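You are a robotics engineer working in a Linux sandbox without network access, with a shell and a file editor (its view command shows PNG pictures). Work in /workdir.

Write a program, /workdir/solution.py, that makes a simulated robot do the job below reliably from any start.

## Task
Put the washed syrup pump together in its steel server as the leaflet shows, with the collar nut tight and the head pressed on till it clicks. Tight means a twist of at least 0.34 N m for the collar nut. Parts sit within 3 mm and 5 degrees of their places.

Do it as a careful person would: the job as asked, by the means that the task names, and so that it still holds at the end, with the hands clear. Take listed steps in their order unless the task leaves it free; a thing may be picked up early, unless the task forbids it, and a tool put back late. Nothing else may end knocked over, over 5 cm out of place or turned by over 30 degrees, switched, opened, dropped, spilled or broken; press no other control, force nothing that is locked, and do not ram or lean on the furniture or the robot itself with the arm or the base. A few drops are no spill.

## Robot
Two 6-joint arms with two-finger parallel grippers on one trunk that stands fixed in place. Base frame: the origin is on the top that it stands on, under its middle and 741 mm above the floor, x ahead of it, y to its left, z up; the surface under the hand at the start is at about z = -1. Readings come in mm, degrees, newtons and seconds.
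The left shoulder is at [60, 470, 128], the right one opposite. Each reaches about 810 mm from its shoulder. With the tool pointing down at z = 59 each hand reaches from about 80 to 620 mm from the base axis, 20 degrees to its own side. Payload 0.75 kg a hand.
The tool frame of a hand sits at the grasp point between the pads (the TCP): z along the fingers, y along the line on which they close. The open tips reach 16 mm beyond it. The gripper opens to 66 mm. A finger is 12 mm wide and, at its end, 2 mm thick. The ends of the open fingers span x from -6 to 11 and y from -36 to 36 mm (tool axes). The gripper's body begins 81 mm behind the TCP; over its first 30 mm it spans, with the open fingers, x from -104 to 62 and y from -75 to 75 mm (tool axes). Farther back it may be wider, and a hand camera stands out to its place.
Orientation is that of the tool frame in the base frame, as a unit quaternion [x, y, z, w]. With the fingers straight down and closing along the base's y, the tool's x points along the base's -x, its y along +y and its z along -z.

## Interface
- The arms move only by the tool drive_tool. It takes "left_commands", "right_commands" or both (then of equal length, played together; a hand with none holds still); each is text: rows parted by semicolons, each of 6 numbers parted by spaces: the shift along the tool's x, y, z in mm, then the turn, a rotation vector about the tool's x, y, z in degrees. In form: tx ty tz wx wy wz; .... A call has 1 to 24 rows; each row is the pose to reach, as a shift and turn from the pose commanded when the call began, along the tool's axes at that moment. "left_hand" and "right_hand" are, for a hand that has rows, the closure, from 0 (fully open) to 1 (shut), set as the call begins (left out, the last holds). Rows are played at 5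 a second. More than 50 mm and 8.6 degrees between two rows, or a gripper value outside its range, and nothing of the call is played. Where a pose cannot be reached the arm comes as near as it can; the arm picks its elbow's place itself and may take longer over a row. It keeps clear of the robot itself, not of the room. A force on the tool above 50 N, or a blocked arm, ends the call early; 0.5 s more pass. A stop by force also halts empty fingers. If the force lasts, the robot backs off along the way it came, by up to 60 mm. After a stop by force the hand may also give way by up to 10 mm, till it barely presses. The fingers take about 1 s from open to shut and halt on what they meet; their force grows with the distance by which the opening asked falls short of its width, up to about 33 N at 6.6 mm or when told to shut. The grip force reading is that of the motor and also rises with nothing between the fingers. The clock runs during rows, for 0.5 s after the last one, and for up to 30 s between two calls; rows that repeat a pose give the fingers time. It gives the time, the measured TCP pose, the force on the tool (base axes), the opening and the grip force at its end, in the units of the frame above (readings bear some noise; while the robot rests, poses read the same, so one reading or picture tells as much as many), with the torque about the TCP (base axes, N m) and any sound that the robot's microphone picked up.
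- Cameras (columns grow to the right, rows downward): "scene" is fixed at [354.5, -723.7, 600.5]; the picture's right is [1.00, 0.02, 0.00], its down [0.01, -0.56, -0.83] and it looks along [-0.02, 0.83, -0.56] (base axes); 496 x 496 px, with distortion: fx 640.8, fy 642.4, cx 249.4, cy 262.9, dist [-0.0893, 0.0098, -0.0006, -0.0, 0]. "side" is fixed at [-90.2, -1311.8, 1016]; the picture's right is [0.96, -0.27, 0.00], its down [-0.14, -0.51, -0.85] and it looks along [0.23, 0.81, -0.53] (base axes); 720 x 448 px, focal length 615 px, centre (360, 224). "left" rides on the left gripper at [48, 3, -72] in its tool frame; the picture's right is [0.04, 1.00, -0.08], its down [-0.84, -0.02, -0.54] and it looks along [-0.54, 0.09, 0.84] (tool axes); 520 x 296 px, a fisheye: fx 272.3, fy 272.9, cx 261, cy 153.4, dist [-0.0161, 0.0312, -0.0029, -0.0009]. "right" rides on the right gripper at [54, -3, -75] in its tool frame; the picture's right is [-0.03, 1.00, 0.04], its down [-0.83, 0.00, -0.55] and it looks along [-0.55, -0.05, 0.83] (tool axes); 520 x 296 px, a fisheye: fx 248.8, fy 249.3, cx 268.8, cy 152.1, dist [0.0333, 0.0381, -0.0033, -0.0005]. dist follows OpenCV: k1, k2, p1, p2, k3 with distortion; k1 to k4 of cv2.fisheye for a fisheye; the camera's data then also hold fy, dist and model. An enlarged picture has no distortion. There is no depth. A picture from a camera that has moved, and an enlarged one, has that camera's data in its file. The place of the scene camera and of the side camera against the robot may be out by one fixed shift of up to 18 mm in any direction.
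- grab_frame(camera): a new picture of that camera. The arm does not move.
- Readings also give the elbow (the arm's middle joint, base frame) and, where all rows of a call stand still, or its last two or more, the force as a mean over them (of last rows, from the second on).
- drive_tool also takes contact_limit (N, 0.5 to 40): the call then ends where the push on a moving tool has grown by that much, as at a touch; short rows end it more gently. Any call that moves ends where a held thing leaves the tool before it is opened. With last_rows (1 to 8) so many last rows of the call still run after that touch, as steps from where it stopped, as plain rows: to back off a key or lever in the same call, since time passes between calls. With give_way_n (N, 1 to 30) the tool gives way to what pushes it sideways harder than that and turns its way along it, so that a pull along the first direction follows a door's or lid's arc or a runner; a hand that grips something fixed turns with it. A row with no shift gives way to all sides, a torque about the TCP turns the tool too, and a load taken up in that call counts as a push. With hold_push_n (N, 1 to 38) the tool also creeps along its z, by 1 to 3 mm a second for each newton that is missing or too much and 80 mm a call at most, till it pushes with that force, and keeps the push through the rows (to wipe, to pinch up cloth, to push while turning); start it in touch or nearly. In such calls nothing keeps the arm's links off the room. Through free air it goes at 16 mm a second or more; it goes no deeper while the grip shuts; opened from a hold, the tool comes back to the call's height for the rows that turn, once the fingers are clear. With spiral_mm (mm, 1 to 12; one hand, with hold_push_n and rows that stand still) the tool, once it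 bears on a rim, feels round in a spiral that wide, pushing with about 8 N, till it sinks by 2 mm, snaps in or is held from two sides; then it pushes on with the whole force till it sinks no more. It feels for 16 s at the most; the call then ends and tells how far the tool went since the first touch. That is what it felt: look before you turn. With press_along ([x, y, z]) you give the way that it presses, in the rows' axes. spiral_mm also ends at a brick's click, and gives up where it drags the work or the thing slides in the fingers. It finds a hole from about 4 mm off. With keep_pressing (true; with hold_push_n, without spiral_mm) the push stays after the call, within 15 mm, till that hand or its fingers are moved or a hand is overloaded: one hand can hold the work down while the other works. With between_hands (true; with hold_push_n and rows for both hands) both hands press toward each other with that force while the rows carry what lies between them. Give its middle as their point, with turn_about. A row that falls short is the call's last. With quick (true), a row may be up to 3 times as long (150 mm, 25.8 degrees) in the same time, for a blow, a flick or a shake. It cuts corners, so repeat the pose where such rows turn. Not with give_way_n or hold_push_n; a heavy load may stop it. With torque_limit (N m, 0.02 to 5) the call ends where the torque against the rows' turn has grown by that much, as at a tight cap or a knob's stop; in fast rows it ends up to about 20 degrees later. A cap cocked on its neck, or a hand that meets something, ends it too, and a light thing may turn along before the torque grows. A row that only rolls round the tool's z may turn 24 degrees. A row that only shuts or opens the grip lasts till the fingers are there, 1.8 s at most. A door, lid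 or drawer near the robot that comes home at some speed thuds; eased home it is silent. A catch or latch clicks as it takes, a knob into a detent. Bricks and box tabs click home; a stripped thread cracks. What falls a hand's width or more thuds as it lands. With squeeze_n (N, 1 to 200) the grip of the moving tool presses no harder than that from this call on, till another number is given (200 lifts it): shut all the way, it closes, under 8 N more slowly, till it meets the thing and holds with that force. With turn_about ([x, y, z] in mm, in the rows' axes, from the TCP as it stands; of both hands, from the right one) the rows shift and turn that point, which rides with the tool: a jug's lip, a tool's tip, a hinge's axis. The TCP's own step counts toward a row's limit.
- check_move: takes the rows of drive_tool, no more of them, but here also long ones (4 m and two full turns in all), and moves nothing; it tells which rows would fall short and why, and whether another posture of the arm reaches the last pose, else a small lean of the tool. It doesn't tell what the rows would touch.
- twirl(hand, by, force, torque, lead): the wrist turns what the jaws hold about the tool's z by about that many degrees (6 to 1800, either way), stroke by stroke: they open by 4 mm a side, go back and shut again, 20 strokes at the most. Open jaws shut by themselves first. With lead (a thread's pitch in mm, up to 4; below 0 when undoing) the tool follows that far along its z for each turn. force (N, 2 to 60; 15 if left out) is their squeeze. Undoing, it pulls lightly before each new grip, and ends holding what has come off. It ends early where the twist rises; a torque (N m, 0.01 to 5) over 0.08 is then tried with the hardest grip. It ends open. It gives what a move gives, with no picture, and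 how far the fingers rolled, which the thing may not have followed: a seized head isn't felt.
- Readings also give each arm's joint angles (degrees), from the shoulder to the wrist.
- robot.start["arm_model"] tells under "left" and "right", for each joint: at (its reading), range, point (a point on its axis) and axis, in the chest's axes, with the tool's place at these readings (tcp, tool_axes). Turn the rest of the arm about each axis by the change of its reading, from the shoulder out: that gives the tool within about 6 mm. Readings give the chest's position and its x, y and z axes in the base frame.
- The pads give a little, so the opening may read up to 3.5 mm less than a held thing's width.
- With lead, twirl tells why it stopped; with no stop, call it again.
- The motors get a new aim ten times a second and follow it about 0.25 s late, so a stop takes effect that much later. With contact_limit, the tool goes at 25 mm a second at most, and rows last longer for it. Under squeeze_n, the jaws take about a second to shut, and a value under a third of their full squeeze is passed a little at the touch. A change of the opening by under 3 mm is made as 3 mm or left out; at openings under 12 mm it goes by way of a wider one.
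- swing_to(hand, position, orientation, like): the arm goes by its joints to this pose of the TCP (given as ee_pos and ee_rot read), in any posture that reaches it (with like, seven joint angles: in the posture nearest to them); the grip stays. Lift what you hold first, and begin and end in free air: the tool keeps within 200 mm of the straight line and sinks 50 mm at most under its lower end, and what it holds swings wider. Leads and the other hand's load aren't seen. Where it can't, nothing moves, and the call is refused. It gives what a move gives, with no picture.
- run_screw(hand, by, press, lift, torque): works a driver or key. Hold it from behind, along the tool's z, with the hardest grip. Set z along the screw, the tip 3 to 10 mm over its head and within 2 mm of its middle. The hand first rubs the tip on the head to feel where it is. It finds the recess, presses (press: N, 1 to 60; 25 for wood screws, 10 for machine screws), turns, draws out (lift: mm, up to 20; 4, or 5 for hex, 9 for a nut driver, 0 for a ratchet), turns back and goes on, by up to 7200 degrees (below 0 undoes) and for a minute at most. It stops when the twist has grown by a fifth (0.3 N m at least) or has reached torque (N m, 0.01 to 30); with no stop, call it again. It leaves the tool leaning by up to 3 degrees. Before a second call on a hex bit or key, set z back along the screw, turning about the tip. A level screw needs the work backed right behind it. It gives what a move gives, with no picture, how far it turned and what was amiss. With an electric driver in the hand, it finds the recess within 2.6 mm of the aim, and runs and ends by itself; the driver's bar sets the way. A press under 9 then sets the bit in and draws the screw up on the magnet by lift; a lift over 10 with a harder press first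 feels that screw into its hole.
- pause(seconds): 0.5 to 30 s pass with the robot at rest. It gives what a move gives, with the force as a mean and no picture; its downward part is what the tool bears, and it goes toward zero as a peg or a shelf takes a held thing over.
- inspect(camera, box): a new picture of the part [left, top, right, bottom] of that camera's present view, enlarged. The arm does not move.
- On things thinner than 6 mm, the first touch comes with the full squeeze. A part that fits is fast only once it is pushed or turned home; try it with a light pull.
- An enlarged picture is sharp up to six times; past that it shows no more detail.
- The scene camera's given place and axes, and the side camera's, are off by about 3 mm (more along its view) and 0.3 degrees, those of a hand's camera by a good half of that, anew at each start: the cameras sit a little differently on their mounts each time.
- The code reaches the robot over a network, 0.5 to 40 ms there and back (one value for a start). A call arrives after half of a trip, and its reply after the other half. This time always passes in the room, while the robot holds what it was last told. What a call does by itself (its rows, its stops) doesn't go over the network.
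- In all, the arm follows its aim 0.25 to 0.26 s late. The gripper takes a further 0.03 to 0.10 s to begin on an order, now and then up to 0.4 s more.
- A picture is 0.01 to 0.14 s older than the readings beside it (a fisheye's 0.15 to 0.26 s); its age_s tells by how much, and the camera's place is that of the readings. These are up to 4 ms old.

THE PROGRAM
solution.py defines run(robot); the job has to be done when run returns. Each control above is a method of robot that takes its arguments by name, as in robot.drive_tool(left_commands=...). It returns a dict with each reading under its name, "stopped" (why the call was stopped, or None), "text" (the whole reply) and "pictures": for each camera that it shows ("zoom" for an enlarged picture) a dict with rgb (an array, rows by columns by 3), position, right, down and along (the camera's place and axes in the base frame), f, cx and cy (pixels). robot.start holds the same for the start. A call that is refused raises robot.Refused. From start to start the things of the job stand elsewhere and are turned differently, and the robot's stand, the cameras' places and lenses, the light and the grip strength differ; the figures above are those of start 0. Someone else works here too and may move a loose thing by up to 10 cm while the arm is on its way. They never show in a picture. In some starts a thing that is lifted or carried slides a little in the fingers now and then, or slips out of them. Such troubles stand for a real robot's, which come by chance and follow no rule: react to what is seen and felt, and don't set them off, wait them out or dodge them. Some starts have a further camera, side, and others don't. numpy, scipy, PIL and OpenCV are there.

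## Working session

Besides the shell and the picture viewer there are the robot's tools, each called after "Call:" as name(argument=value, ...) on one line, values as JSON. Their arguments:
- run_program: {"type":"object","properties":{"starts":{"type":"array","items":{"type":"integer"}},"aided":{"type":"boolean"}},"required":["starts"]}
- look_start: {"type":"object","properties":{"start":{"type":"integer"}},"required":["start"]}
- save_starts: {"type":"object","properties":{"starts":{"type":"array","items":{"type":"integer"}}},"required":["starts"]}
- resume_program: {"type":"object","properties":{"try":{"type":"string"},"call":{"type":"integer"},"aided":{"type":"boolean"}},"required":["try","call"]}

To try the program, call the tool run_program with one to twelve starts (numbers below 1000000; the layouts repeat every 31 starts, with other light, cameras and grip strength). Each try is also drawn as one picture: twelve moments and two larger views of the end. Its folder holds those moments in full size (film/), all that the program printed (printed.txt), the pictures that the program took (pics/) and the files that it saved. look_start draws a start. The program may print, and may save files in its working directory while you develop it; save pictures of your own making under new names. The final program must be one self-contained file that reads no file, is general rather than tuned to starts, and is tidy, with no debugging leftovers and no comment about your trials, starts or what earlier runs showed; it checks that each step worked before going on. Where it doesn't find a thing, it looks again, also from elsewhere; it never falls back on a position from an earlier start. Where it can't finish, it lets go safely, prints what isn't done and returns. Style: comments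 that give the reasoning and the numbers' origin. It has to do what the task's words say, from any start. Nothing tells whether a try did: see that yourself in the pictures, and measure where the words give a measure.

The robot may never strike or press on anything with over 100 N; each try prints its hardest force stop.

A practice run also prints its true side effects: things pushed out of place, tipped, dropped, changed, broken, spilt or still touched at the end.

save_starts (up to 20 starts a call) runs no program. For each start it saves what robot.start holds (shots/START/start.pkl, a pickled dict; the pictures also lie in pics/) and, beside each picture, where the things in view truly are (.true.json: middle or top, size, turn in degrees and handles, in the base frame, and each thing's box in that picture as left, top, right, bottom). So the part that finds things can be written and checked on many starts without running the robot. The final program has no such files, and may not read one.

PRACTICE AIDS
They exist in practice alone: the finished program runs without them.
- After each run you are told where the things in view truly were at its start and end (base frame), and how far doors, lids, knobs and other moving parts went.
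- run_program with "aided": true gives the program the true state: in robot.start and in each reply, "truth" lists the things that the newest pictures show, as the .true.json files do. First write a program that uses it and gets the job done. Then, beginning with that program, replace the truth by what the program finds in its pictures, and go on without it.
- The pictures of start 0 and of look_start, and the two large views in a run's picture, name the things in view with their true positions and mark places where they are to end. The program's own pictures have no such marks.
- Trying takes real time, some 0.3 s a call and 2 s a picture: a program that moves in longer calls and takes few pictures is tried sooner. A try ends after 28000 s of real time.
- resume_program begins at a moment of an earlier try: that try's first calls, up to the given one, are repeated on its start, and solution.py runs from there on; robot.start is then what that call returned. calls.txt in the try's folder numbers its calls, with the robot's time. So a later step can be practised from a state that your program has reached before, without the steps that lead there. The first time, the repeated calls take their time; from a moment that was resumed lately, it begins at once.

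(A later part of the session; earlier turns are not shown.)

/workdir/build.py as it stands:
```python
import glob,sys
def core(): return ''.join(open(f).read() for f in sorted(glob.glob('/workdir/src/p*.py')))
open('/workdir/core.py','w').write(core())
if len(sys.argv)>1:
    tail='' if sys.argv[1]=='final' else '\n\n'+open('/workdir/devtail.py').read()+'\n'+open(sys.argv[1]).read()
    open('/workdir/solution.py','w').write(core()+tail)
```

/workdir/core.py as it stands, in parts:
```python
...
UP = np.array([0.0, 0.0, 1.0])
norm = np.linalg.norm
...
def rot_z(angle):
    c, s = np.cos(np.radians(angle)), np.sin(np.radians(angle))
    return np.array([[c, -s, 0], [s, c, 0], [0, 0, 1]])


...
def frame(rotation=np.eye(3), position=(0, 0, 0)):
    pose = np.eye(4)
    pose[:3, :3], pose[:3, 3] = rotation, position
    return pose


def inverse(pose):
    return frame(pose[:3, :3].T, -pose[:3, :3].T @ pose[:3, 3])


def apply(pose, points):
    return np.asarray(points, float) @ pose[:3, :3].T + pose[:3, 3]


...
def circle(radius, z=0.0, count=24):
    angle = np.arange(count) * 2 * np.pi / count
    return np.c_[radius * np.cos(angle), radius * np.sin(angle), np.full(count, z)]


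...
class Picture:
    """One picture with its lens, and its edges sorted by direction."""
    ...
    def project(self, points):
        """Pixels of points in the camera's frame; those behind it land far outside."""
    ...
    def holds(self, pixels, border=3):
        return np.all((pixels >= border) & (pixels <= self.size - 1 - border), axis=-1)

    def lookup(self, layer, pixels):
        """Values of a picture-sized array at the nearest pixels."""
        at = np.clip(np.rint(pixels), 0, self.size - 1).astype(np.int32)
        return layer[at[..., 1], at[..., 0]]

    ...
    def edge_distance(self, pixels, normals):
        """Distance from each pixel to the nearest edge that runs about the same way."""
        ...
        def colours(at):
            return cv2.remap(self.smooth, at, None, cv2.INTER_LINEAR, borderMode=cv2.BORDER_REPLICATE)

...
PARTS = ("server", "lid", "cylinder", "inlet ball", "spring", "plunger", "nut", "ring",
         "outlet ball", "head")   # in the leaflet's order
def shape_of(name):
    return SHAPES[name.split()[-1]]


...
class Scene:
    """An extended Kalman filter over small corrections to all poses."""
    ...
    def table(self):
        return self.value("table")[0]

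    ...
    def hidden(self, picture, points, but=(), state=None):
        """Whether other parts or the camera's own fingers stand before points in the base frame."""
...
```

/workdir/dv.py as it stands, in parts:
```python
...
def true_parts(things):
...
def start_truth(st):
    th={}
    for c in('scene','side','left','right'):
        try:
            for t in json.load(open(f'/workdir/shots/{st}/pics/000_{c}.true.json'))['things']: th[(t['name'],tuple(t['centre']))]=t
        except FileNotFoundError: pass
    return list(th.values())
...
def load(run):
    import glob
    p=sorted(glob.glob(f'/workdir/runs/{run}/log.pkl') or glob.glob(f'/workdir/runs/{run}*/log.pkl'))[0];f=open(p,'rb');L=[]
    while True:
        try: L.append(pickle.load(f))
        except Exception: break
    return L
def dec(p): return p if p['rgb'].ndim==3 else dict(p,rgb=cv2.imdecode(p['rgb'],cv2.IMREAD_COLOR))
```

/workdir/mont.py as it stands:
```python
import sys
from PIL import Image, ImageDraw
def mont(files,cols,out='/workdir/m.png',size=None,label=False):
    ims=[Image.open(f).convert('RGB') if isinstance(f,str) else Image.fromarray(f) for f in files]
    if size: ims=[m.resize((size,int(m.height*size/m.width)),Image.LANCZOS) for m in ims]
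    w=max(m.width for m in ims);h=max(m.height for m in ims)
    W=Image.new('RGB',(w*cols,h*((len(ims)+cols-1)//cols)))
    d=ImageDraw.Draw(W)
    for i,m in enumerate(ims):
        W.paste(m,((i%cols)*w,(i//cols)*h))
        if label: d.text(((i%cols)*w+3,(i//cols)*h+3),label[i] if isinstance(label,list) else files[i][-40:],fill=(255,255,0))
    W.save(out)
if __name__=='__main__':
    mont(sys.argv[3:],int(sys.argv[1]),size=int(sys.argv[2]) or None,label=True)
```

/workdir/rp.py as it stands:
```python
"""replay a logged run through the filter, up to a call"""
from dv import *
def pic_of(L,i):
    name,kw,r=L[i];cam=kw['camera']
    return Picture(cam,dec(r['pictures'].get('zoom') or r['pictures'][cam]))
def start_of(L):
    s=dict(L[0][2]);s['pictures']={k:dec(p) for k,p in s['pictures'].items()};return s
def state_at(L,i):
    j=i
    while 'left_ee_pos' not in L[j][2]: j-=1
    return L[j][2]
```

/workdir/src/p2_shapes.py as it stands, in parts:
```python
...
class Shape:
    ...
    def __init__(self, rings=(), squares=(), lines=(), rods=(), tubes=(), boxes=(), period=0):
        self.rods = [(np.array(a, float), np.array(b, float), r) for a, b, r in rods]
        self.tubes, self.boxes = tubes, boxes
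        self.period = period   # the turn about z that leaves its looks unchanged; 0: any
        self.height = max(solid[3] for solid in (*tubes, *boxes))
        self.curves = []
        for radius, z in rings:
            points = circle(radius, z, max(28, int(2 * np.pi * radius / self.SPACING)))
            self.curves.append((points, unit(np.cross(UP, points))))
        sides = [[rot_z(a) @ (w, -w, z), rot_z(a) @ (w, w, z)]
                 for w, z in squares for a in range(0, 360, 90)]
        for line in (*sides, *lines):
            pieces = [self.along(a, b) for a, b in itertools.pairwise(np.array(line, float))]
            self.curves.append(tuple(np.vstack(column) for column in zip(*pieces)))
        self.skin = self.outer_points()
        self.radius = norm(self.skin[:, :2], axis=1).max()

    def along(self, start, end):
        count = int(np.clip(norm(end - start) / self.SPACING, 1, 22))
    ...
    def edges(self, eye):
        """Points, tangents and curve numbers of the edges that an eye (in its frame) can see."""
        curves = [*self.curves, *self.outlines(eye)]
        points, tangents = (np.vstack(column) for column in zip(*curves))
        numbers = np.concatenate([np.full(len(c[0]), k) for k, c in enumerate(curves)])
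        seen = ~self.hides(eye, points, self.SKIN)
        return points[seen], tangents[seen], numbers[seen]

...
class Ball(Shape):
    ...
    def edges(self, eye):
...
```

View /workdir/m.png

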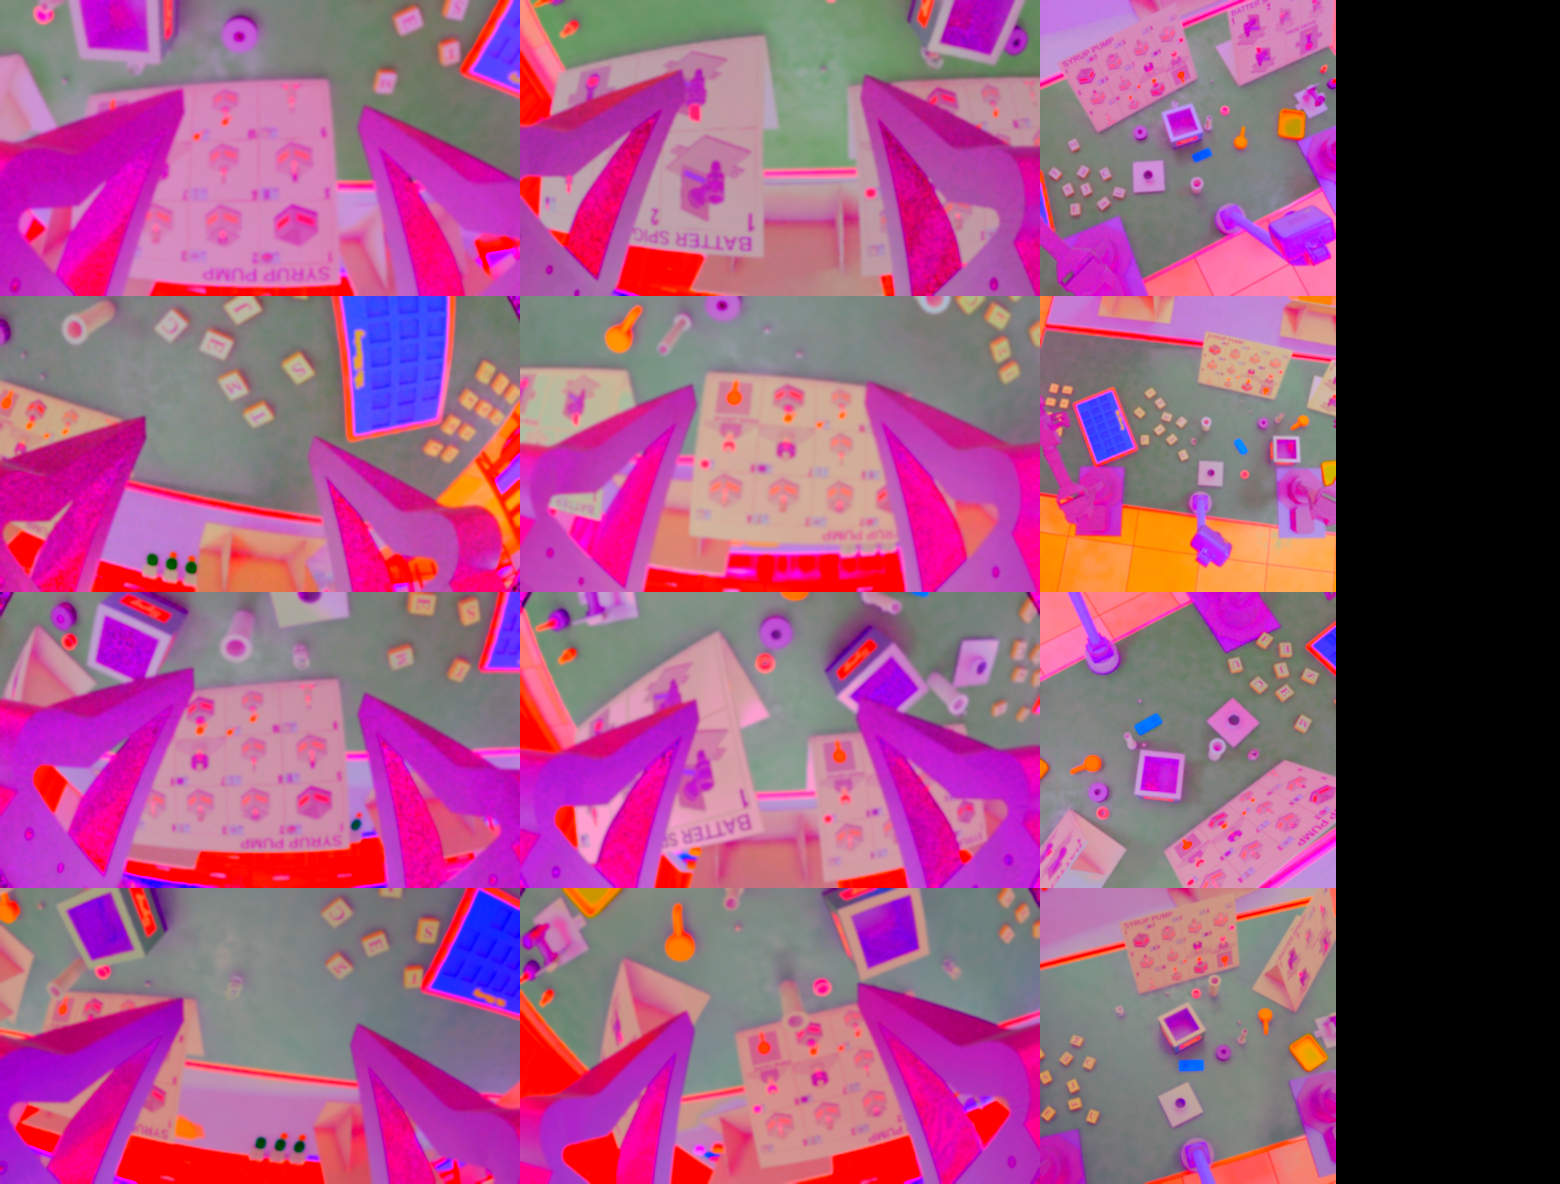

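```bash
cd /workdir && cat > t23.py <<'E'
from rp import *
from collections import defaultdict
S=defaultdict(list)
for st in (1,3,5,7,8,13,16,19):
    L=load(f'024_start{st}');meds=defaultdict(list)
    for i,(n,kw,r) in enumerate(L):
        if n!='grab_frame': continue
        p=pic_of(L,i)
        if st==1 and i==26: print(r['truth'][0]); print([t['name'] for t in r['truth']])
        g=np.stack(np.meshgrid(np.arange(100,450,5),np.arange(-400,400,5),[-4]),-1).reshape(-1,3)
        u=p.project(apply(inverse(p.given),g));u=u[p.holds(u)]
        lg=np.log(cv2.GaussianBlur(p.rgb.astype(np.float32),(0,0),1.0)+4)
        ch=np.dstack([lg[...,0]-lg[...,1],lg[...,2]-lg[...,1],lg[...,1]])
        if len(u)<500: continue
        v=p.lookup(ch,u);v=v[v[:,0]<np.percentile(v[:,0],60)]
        med=np.median(v,0);meds[p.camera].append(med)
        for t in r['truth']:
            c=np.array(t['centre']);b=t.get('box')
            if not b or min(b[:2])<2 or b[2]>p.size[0]-3 or b[3]>p.size[1]-3 or (p.camera!='scene' and b[3]>110): continue
            w,h=b[2]-b[0],b[3]-b[1]
            pat=(ch-med)[int(b[1]+h*.25):int(b[3]-h*.25)+1,int(b[0]+w*.25):int(b[2]-w*.25)+1].reshape(-1,3)
            pat=pat[np.argsort(-pat[:,0])[:max(1,len(pat)//3)]]
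            S[t['name'] if 'tile' not in t['name'] else 'tile'].append(np.median(pat,0))
    for c in meds: print(st,c,np.round(np.median(meds[c],0),2),np.round(np.ptp(meds[c],axis=0),2),end=' | ')
    print()
for k,v in S.items(): print(k,len(v),*np.round(np.percentile(v,[2,50,98],axis=0).T,2))
L=load('017')
for n,kw,r in L:
    if n=='inspect': print(kw,dec(r['pictures']['zoom'])['rgb'].shape);break
E
python3 t23.py
```

```text
{'name': 'syrup server', 'centre': [380.0, 28.0, 40.0], 'size': [120.0, 120.0, 96.0], 'yaw': -94.0, 'tilt': 0, 'foot_top_z': [-8.0, 88.0]}
['syrup server', 'server lid', 'pump cylinder', 'valve ball', 'pump spring', 'pump plunger', 'portion ring', 'valve ball', 'collar nut', 'pump head', 'letter tile', 'letter tile', 'letter tile', 'letter tile', 'letter tile', 'letter tile']
1 scene [-0.12 -0.22  5.3 ] [0. 0. 0.] | 1 left [-0.12 -0.13  5.21] [0.01 0.01 0.16] | 1 right [-0.14 -0.12  5.21] [0.02 0.02 0.05] | 
3 scene [-0.09 -0.08  5.06] [0.   0.   0.03] | 3 left [-0.12 -0.02  5.16] [0.01 0.01 0.09] | 3 right [-0.16 -0.05  5.09] [0.08 0.07 1.08] | 
5 scene [-0.14 -0.17  4.98] [0. 0. 0.] | 5 left [-0.09 -0.1   4.92] [0.01 0.01 0.06] | 5 right [-0.09 -0.19  4.89] [0.02 0.02 0.08] | 
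7 scene [-0.09 -0.    5.13] [0.   0.   0.03] | 7 left [-0.15 -0.11  5.25] [0.01 0.01 0.18] | 7 right [-0.25 -0.14  5.12] [0.01 0.01 0.14] | 
8 scene [-0.1  -0.15  5.07] [0.   0.   0.03] | 8 left [-0.04 -0.14  5.23] [0.01 0.01 0.1 ] | 8 right [-0.11 -0.11  4.96] [0.01 0.01 0.11] | 
13 scene [-0.11 -0.15  5.13] [0.   0.   0.02] | 13 left [-0.07 -0.07  5.21] [0.01 0.01 0.16] | 13 right [-0.24 -0.15  5.2 ] [0.02 0.02 0.26] | 
16 scene [-0.1  -0.14  4.94] [0. 0. 0.] | 16 left [-0.05 -0.09  5.18] [0.01 0.01 0.31] | 16 right [-0.1  -0.15  5.15] [0.02 0.02 0.33] | 
19 scene [-0.14 -0.04  5.08] [0.   0.   0.05] | 19 left [-0.08 -0.01  5.2 ] [0.01 0.01 0.09] | 19 right [-0.15 -0.02  5.23] [0.01 0.02 0.15] | 
{'camera': 'left', 'box': [108, 0, 377, 206]} (520, 520, 3)
```

Call:
save_starts(starts=[31,32,33,34,35,36,37,38,39,40,41,42,43,44,45,46,47,48,49,50])

```text
shots/31: start.pkl, pics/000_scene.true.json, pics/000_right.true.json, pics/000_left.true.json, pics/000_side.true.json
shots/32: start.pkl, pics/000_scene.true.json, pics/000_right.true.json, pics/000_left.true.json, pics/000_side.true.json
shots/33: start.pkl, pics/000_scene.true.json, pics/000_right.true.json, pics/000_left.true.json, pics/000_side.true.json
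shots/34: start.pkl, pics/000_scene.true.json, pics/000_right.true.json, pics/000_left.true.json, pics/000_side.true.json
shots/35: start.pkl, pics/000_scene.true.json, pics/000_right.true.json, pics/000_left.true.json, pics/000_side.true.json
shots/36: start.pkl, pics/000_scene.true.json, pics/000_right.true.json, pics/000_left.true.json, pics/000_side.true.json
shots/37: start.pkl, pics/000_scene.true.json, pics/000_right.true.json, pics/000_left.true.json, pics/000_side.true.json
shots/38: start.pkl, pics/000_scene.true.json, pics/000_right.true.json, pics/000_left.true.json, pics/000_side.true.json
shots/39: start.pkl, pics/000_scene.true.json, pics/000_right.true.json, pics/000_left.true.json, pics/000_side.true.json
shots/40: start.pkl, pics/000_scene.true.json, pics/000_right.true.json, pics/000_left.true.json, pics/000_side.true.json
shots/41: start.pkl, pics/000_scene.true.json, pics/000_right.true.json, pics/000_left.true.json, pics/000_side.true.json
shots/42: start.pkl, pics/000_scene.true.json, pics/000_right.true.json, pics/000_left.true.json, pics/000_side.true.json
shots/43: start.pkl, pics/000_scene.true.json, pics/000_right.true.json, pics/000_left.true.json, pics/000_side.true.json
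shots/44: start.pkl, pics/000_scene.true.json, pics/000_right.true.json, pics/000_left.true.json, pics/000_side.true.json
shots/45: start.pkl, 
shots/46: start.pkl, pics/000_scene.true.json, pics/000_right.true.json, pics/000_left.true.json, pics/000_side.true.json
shots/47: start.pkl, pics/000_scene.true.json, pics/000_right.true.json, pics/000_left.true.json, pics/000_side.true.json
shots/48: start.pkl, pics/000_scene.true.json, pics/000_right.true.json, pics/000_left.true.json, pics/000_side.true.json
shots/49: start.pkl, pics/000_scene.true.json, pics/000_right.true.json, pics/000_left.true.json, pics/000_side.true.json
shots/50: start.pkl, pics/000_scene.true.json, pics/000_right.true.json, pics/000_left.true.json, pics/000_side.true.json
```

```bash
cd /workdir && cat > t24.py <<'E'
from rp import *
for st in range(20):
    a,b=true_parts(start_truth(st)),true_parts(start_truth(st+31))
    k=[n for n in a if n in b and 'ball' not in n]
    if k: print(st,len(b),'max tilt',max(v[4] for v in b.values()),'shift',np.round([norm(np.subtract(a[n][:2],b[n][:2])) for n in k]), 'foot',a['server'][3],b['server'][3])
E
python3 t24.py; python3 mont.py 5 320 shots/{31..50}/pics/000_scene.png
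```

```text
0 10 max tilt 0 shift [0. 0. 0. 0. 0. 0. 0. 0.] foot -1.0 -1.0
1 10 max tilt 0 shift [0. 0. 0. 0. 0. 0. 0. 0.] foot -8.0 -8.0
2 10 max tilt 0 shift [0. 0. 0. 0. 0. 0. 0. 0.] foot -5.0 -5.0
3 10 max tilt 0 shift [0. 0. 0. 0. 0. 0. 0. 0.] foot -6.0 -6.0
4 10 max tilt 0 shift [0. 0. 0. 0. 0. 0. 0. 0.] foot -1.0 -1.0
5 10 max tilt 0 shift [0. 0. 0. 0. 0. 0. 0. 0.] foot -8.0 -8.0
6 10 max tilt 0 shift [0. 0. 0. 0. 0. 0. 0. 0.] foot -6.0 -6.0
7 10 max tilt 0 shift [0. 0. 0. 0. 0. 0. 0. 0.] foot -9.0 -9.0
8 10 max tilt 0 shift [0. 0. 0. 0. 0. 0. 0. 0.] foot -5.0 -5.0
9 10 max tilt 0 shift [0. 0. 0. 0. 0. 0. 0. 0.] foot -6.0 -6.0
10 10 max tilt 0 shift [0. 0. 0. 0. 0. 0. 0. 0.] foot -1.0 -1.0
11 10 max tilt 0 shift [0. 1. 1. 0. 0. 0. 0. 0.] foot -8.0 -8.0
12 10 max tilt 0 shift [0. 0. 1. 0. 1. 1. 1. 0.] foot 0.0 0.0
13 10 max tilt 0 shift [0. 0. 0. 0. 1. 0. 0. 0.] foot -7.0 -7.0
15 9 max tilt 0 shift [0. 0. 0. 0. 0. 0. 0. 0.] foot -9.0 -9.0
16 9 max tilt 0 shift [0. 0. 0. 0. 0. 0. 0. 0.] foot -3.0 -3.0
17 10 max tilt 0 shift [0. 0. 1. 0. 0. 0. 0. 0.] foot -8.0 -8.0
18 10 max tilt 0 shift [0. 0. 0. 0. 0. 0. 0. 0.] foot -3.0 -3.0
19 10 max tilt 0 shift [0. 0. 0. 0. 0. 0. 0. 0.] foot -7.0 -7.0
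```

View /workdir/m.png

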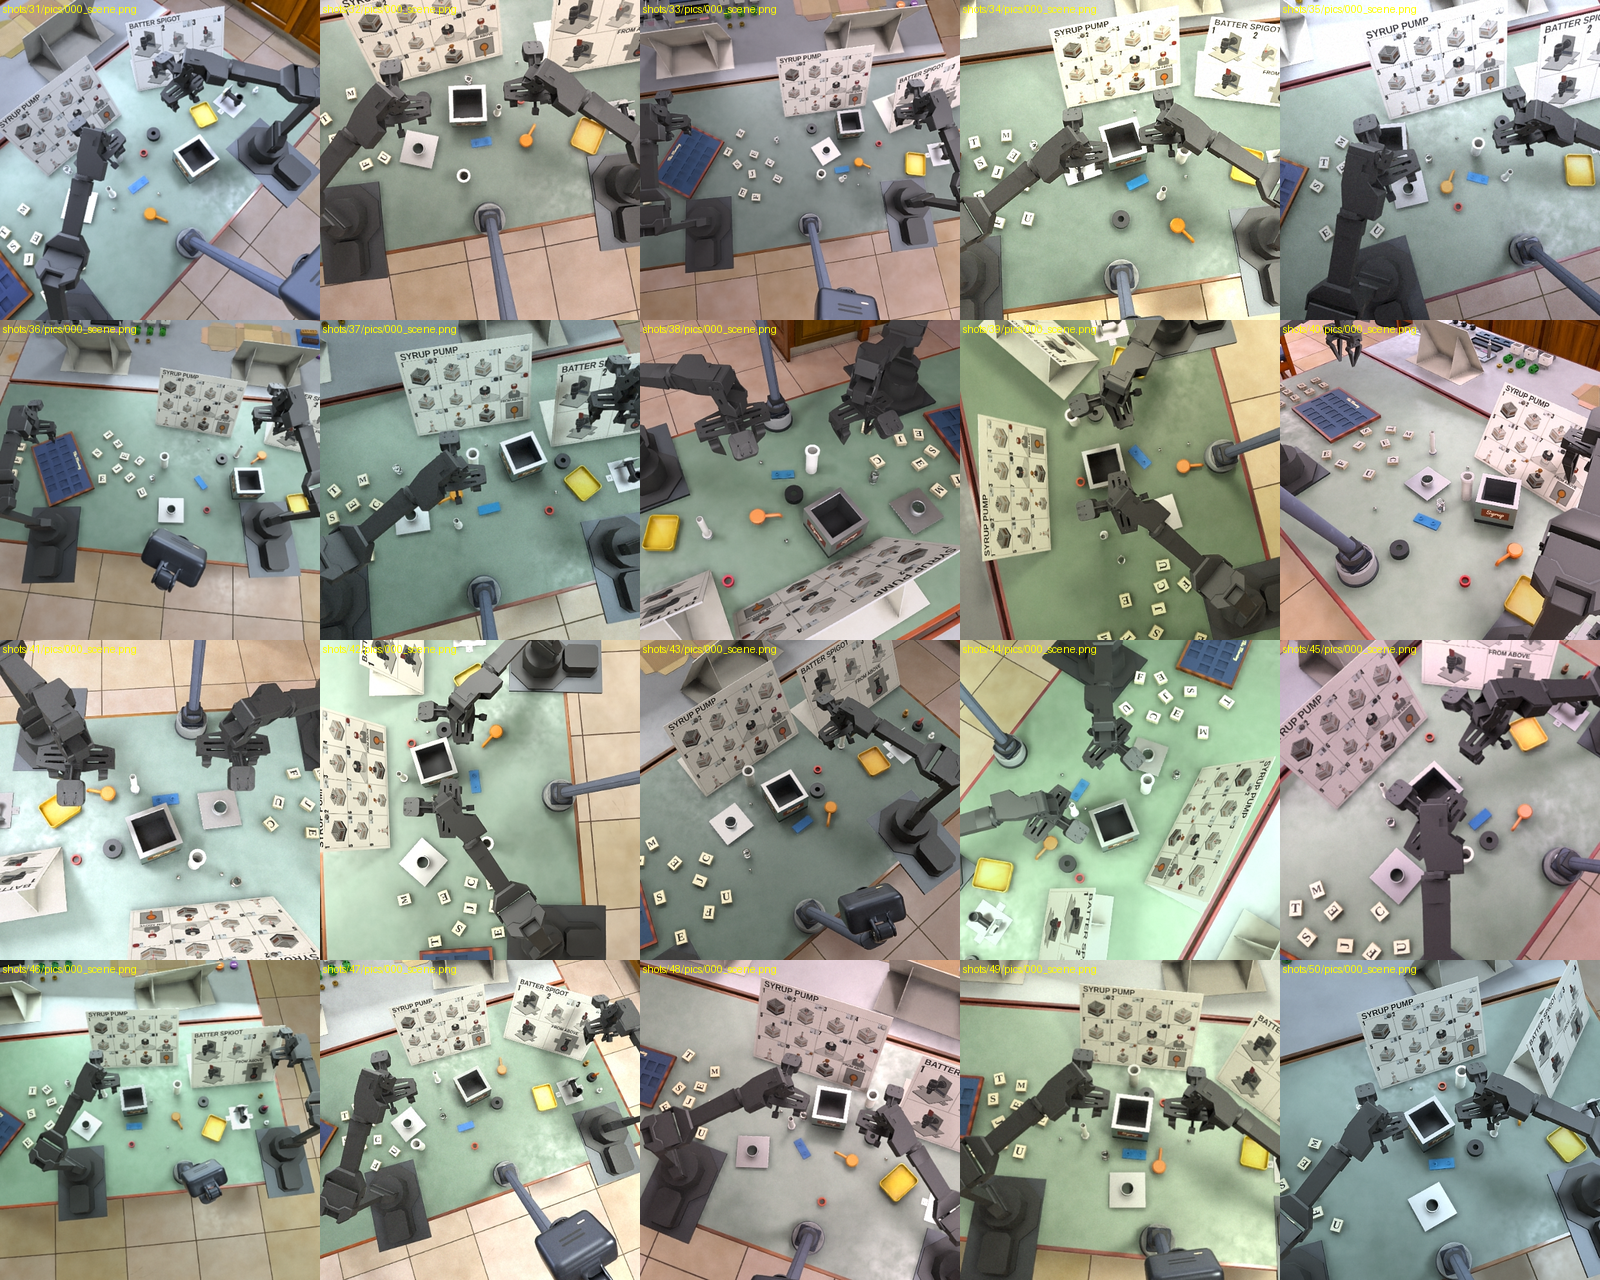

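```bash
cd /workdir
cat > src/p6_find.py <<'E'


# ---------------------------------------------------------------------------------------------
# Finding the parts, and what else stands on the table
# ---------------------------------------------------------------------------------------------

def table_grid(low, high, spacing, z):
    """Points of a level grid, indexed by x and then y."""
    axes = (np.arange(a, b, spacing) for a, b in zip(low, high))
    return np.stack(np.meshgrid(*axes, z, indexing="ij"), -1)[:, :, 0]


class View:
    """A whole picture of a camera, with its pixels sorted by colour.

    Colours count against the green table's own, which takes out the camera's cast.
    """

    def __init__(self, scene, picture, table_tone=None):
        self.scene, self.picture, self.q = scene, picture, dict(scene.q)
        blurred = cv2.GaussianBlur(picture.rgb.astype(np.float32), (0, 0), 1.0)
        red, green, blue = np.log(blurred + 4).transpose(2, 0, 1)
        tones = np.dstack([red - green, blue - green, green])
        self.table_tone = self.commonest_green(tones) if table_tone is None else table_tone
        redder, bluer, lighter = (tones - self.table_tone).transpose(2, 0, 1)
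        # Grey and white things are about 0.12 redder than the table. Mirrors show by contrast alone.
        contrast = cv2.morphologyEx(green, cv2.MORPH_GRADIENT, np.ones((3, 3)))
        self.table = ((abs(redder) < 0.055) & (abs(bluer) < 0.08) & (lighter > -0.7) & (contrast < 0.09)
                      & (blurred.min(axis=2) < 240))
        plain = ~self.table & (abs(redder - 0.1) < 0.22) & (abs(bluer - 0.05) < 0.3)
        self.colours = {"plain": plain, "dark": plain & (lighter < -0.2), "busy": plain & (contrast > 0.06),
                        "red": (redder > 0.4) & (bluer > -0.3), "orange": (redder > 0.3) & (bluer < -0.3)}

    def commonest_green(self, tones):
        points = table_grid((100, -400), (450, 400), 8, self.scene.table).reshape(-1, 3)
        pixels = self.pixels(points[~self.scene.hidden(self.picture, points)])
        tones = self.picture.lookup(tones, pixels[self.picture.holds(pixels)])
        return np.median(tones[tones[:, 0] <= np.percentile(tones[:, 0], 60)], axis=0)

    def pixels(self, points):
        return self.picture.project(apply(inverse(self.scene.eye(self.picture)), points))

    def shows(self, mask, points):
        pixels = self.pixels(points)
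        return self.picture.holds(pixels, 1) & self.picture.lookup(mask, pixels)

    def sightings(self, name):
        """Where a part seems to stand: (score, pose), the likeliest first."""
        scene, shape = self.scene, shape_of(name)
        colour, body = LOOKS[name.split()[-1]]
        spacing = np.clip(shape.radius / 8, 1.5, 4)
        spots = table_grid((50, -640), (700, 640), spacing, scene.table).reshape(-1, 3)
        spots = spots[self.shows(self.colours[colour], spots + scene.scale * body[0])
                      | self.shows(self.colours[colour], spots + scene.scale * body[-1])]
        inside = self.shows(self.colours[colour], spots[:, None] + scene.scale * body).mean(axis=1)
        spots, inside = spots[inside > 0.6], inside[inside > 0.6]
        # A real part has table round its foot; one printed on a leaflet has not.
        around = self.shows(self.table, spots[:, None] + circle(shape.girth + 8, 0, 16)).mean(axis=1)
        spots, merit = spots[around > 0.15], (0.3 * inside + 0.3 * around)[around > 0.15]
        found = []
        tiles = np.floor(spots[:, :2] / 50) @ (1, 100)   # within a tile the same edges show
        for tile in np.unique(tiles):
            near = spots[tiles == tile]
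            for yaw in np.arange(0, max(shape.period, 1), np.degrees(6 / shape.radius)):
                scores = merit[tiles == tile] + self.outline_scores(shape, near, yaw)
                found += [(scores[k], frame(rot_z(yaw), near[k])) for k in np.argsort(-scores)[:40]]
        best = []
        for score, pose in sorted(found, key=lambda pair: -pair[0]):
            if len(best) < 6 and all(norm(pose[:3, 3] - other[:3, 3]) > shape.girth + 5 for _, other in best):
                best.append((score, pose))
        return best

    def outline_scores(self, shape, spots, yaw):
        """For a part at each of some nearby spots, how much of its outline lies on edges."""
        eye, axes = self.scene.eye(self.picture), rot_z(yaw)
        middle = spots.mean(axis=0)
        points, tangents, _ = shape.edges((eye[:3, 3] - middle) @ axes / self.scene.scale)
        every = slice(None, None, len(points) // 60 + 1)
        points, tangents = self.scene.scale * points[every] @ axes.T, tangents[every] @ axes.T
        normals = self.picture.normals(apply(inverse(eye), middle + points), tangents @ eye[:3, :3])
        pixels = self.pixels(spots[:, None] + points)
        return (self.picture.holds(pixels)
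                * np.exp(-0.5 * (self.picture.edge_distance(pixels, normals) / 1.5) ** 2)).mean(axis=1)


# Each part's colour, and points of it that show that colour however it is turned.
LOOKS = {
    "server": ("dark", circle(30, 97, 8)), "lid": ("plain", circle(45, 10, 12)),
    "cylinder": ("plain", np.linspace(10 * UP, 95 * UP, 8)), "ball": ("busy", circle(3, 6.35, 6)),
    "spring": ("busy", np.vstack([circle(8, 12, 5), circle(8, 32, 5)])),
    "plunger": ("plain", np.linspace(5 * UP, 95 * UP, 8)), "nut": ("dark", circle(19, 22, 8)),
    "ring": ("red", circle(11, 12, 8)), "head": ("orange", circle(14, 28, 8)),
}
E
python3 - <<'E'
import re
p='/workdir/src/p2_shapes.py';s=open(p).read()
s=s.replace("""        self.radius = norm(self.skin[:, :2], axis=1).max()
""","""        self.radius = norm(self.skin[:, :2], axis=1).max()
        self.girth = max(solid[1] for solid in (*tubes, *boxes))   # the same without corners and spout
""");open(p,'w').write(s)
E
python3 build.py; cat > t25.py <<'E'
from rp import *
from collections import defaultdict
import sys
R=defaultdict(list);T=defaultdict(float)
for st in [*range(20),*range(31,51)]:
    tp=true_parts(start_truth(st))
    if not tp: continue
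    s=pickle.load(open(f'shots/{st}/start.pkl','rb'));sc=Scene(s);v=View(sc,Picture('scene',s['pictures']['scene']))
    vis={t['name'] for t in json.load(open(f'shots/{st}/pics/000_scene.true.json'))['things']}
    for n in PARTS:
        if n=='outlet ball': continue
        t0=time.time();S=v.sightings(n);T[n]+=time.time()-t0
        tr=[tp[k][:2] for k in tp if k.split()[-1]==n.split()[-1]]
        ok=[any(norm(p[:2,3]-x)<22 for x in tr) for _,p in S]
        R[n].append((st,max([a for (a,_),o in zip(S,ok) if o],default=0),max([a for (a,_),o in zip(S,ok) if not o],default=0)))
for n,r in R.items():
    r=np.array(r);print(n,'t=%.2f'%(T[n]/len(r)));print('  true ',' '.join('%.2f'%a for a in np.sort(r[:,1])[::2]));print('  false',' '.join('%.2f'%a for a in np.sort(r[:,2])[1::2]));print('  lost',r[r[:,1]<=r[:,2],0].astype(int))
E
python3 t25.py
```

```text
server t=1.40
  true  0.00 0.86 0.89 0.95 0.99 1.01 1.02 1.03 1.04 1.05 1.07 1.08 1.09 1.14 1.16 1.17 1.19 1.20 1.22
  false 0.77 0.81 0.82 0.83 0.84 0.85 0.85 0.86 0.87 0.87 0.89 0.89 0.89 0.91 0.92 0.92 0.95 1.03 1.10
  lost [ 1  3 50]
lid t=2.76
  true  0.00 0.00 0.00 0.00 0.99 1.03 1.05 1.08 1.14 1.14 1.15 1.16 1.17 1.18 1.18 1.18 1.20 1.21 1.24
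  false 0.88 0.88 0.90 0.92 0.92 0.93 0.93 0.94 0.95 0.96 0.97 0.98 0.99 1.00 1.02 1.02 1.05 1.06 1.08
  lost [ 0  3  6  8 31 33 34 37 39 43 46]
cylinder t=0.32
  true  0.00 0.00 0.98 1.07 1.10 1.23 1.24 1.25 1.27 1.28 1.29 1.30 1.31 1.32 1.33 1.34 1.36 1.36 1.37
  false 0.94 0.98 0.99 1.00 1.01 1.01 1.03 1.04 1.04 1.05 1.05 1.07 1.08 1.09 1.11 1.15 1.17 1.20 1.25
  lost [ 3  9 11 31 34 39 42]
inlet ball t=0.42
  true  1.21 1.26 1.27 1.31 1.32 1.35 1.36 1.37 1.37 1.38 1.39 1.41 1.43 1.43 1.44 1.45 1.47 1.48 1.49
  false 1.15 1.16 1.19 1.23 1.24 1.25 1.27 1.29 1.29 1.31 1.33 1.35 1.36 1.36 1.37 1.39 1.41 1.44 1.45
  lost [ 1  6 42 46 47]
spring t=1.90
  true  0.00 0.00 0.00 1.16 1.19 1.21 1.22 1.26 1.27 1.28 1.30 1.31 1.32 1.32 1.33 1.34 1.36 1.40 1.45
  false 1.16 1.17 1.19 1.20 1.20 1.22 1.23 1.25 1.25 1.26 1.26 1.27 1.29 1.30 1.30 1.32 1.34 1.35 1.45
  lost [ 1  2  4  6  9 10 15 16 17 18 19 34 42 46 50]
plunger t=0.60
  true  1.05 1.18 1.22 1.23 1.23 1.25 1.29 1.31 1.32 1.34 1.35 1.35 1.36 1.36 1.37 1.38 1.39 1.39 1.42
  false 1.01 1.05 1.05 1.07 1.07 1.08 1.09 1.09 1.09 1.10 1.12 1.12 1.14 1.16 1.16 1.17 1.22 1.26 1.34
  lost [11 19 43]
nut t=0.08
  true  0.00 0.00 0.00 0.83 1.03 1.08 1.15 1.18 1.22 1.24 1.25 1.27 1.29 1.29 1.30 1.32 1.33 1.33 1.35
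  false 0.77 0.81 0.82 0.84 0.86 0.86 0.87 0.88 0.91 0.91 0.92 0.93 0.94 0.94 0.95 0.96 0.99 1.02 1.05
  lost [ 1  8 17 36 48 49]
ring t=0.03
  true  0.00 0.78 1.13 1.17 1.17 1.19 1.22 1.25 1.25 1.26 1.28 1.29 1.30 1.31 1.33 1.34 1.35 1.40 1.42
  false 0.00 0.00 0.00 0.00 0.00 0.00 0.00 0.00 0.00 0.00 0.00 0.61 0.62 0.62 0.67 0.71 0.79 0.79 0.92
  lost [32 34]
head t=0.17
  true  0.00 0.00 0.00 0.00 0.00 0.00 0.75 0.80 0.97 1.05 1.08 1.13 1.14 1.18 1.18 1.22 1.23 1.25 1.28
  false 0.00 0.00 0.00 0.00 0.00 0.00 0.00 0.00 0.00 0.00 0.00 0.00 0.48 0.57 0.61 0.68 0.75 0.84 0.85
  lost [ 3  6 16 19 35 36 40 44 46 47 50]
```

```bash
cd /workdir && cat > t26.py <<'E'
from rp import *
import sys
ims=[]
for st in map(int,sys.argv[1:]):
    s=pickle.load(open(f'shots/{st}/start.pkl','rb'));sc=Scene(s);v=View(sc,Picture('scene',s['pictures']['scene']))
    im=v.picture.rgb.copy();im[v.table]=(0,60,0);im[v.colours['dark']]=(0,0,160);im[v.colours['orange']]=(255,255,0);im[v.colours['red']]=(255,0,255)
    tp=true_parts(start_truth(st))
    for n in('inlet ball','spring'):
        for a,p in v.sightings(n)[:4]:
            u=v.pixels(p[:3,3]);cv2.putText(im,'%s%.0f'%(n[0],a*100-100),(int(u[0])+5,int(u[1])+(10 if n[0]=='s' else 0)),0,0.35,(0,255,255))
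    b=cv2.GaussianBlur(v.picture.rgb.astype(np.float32),(0,0),1.0);c=np.log(v.picture.lookup(b,v.pixels(np.r_[tp['head'][:2],22]))+4)
    print(st,np.array([c[0]-c[1],c[2]-c[1],c[1]])-v.table_tone,np.exp(c)-4)
    ims.append(im)
mont(ims,3)
E
python3 t26.py 36 40 44 46 47 6
```

```text
36 [ 0.292 -0.207  0.294] [242.484 215.752 163.222]
40 [ 0.323 -0.221 -0.016] [254.667 185.052 140.334]
44 [ 0.349 -0.294 -0.048] [215.595 185.801 110.816]
46 [ 0.355 -0.282 -0.064] [210.808 184.157 119.195]
47 [ 0.265 -0.203  0.065] [241.823 211.169 149.191]
6 [ 0.199  0.082 -0.966] [82.136 79.721 74.153]
```

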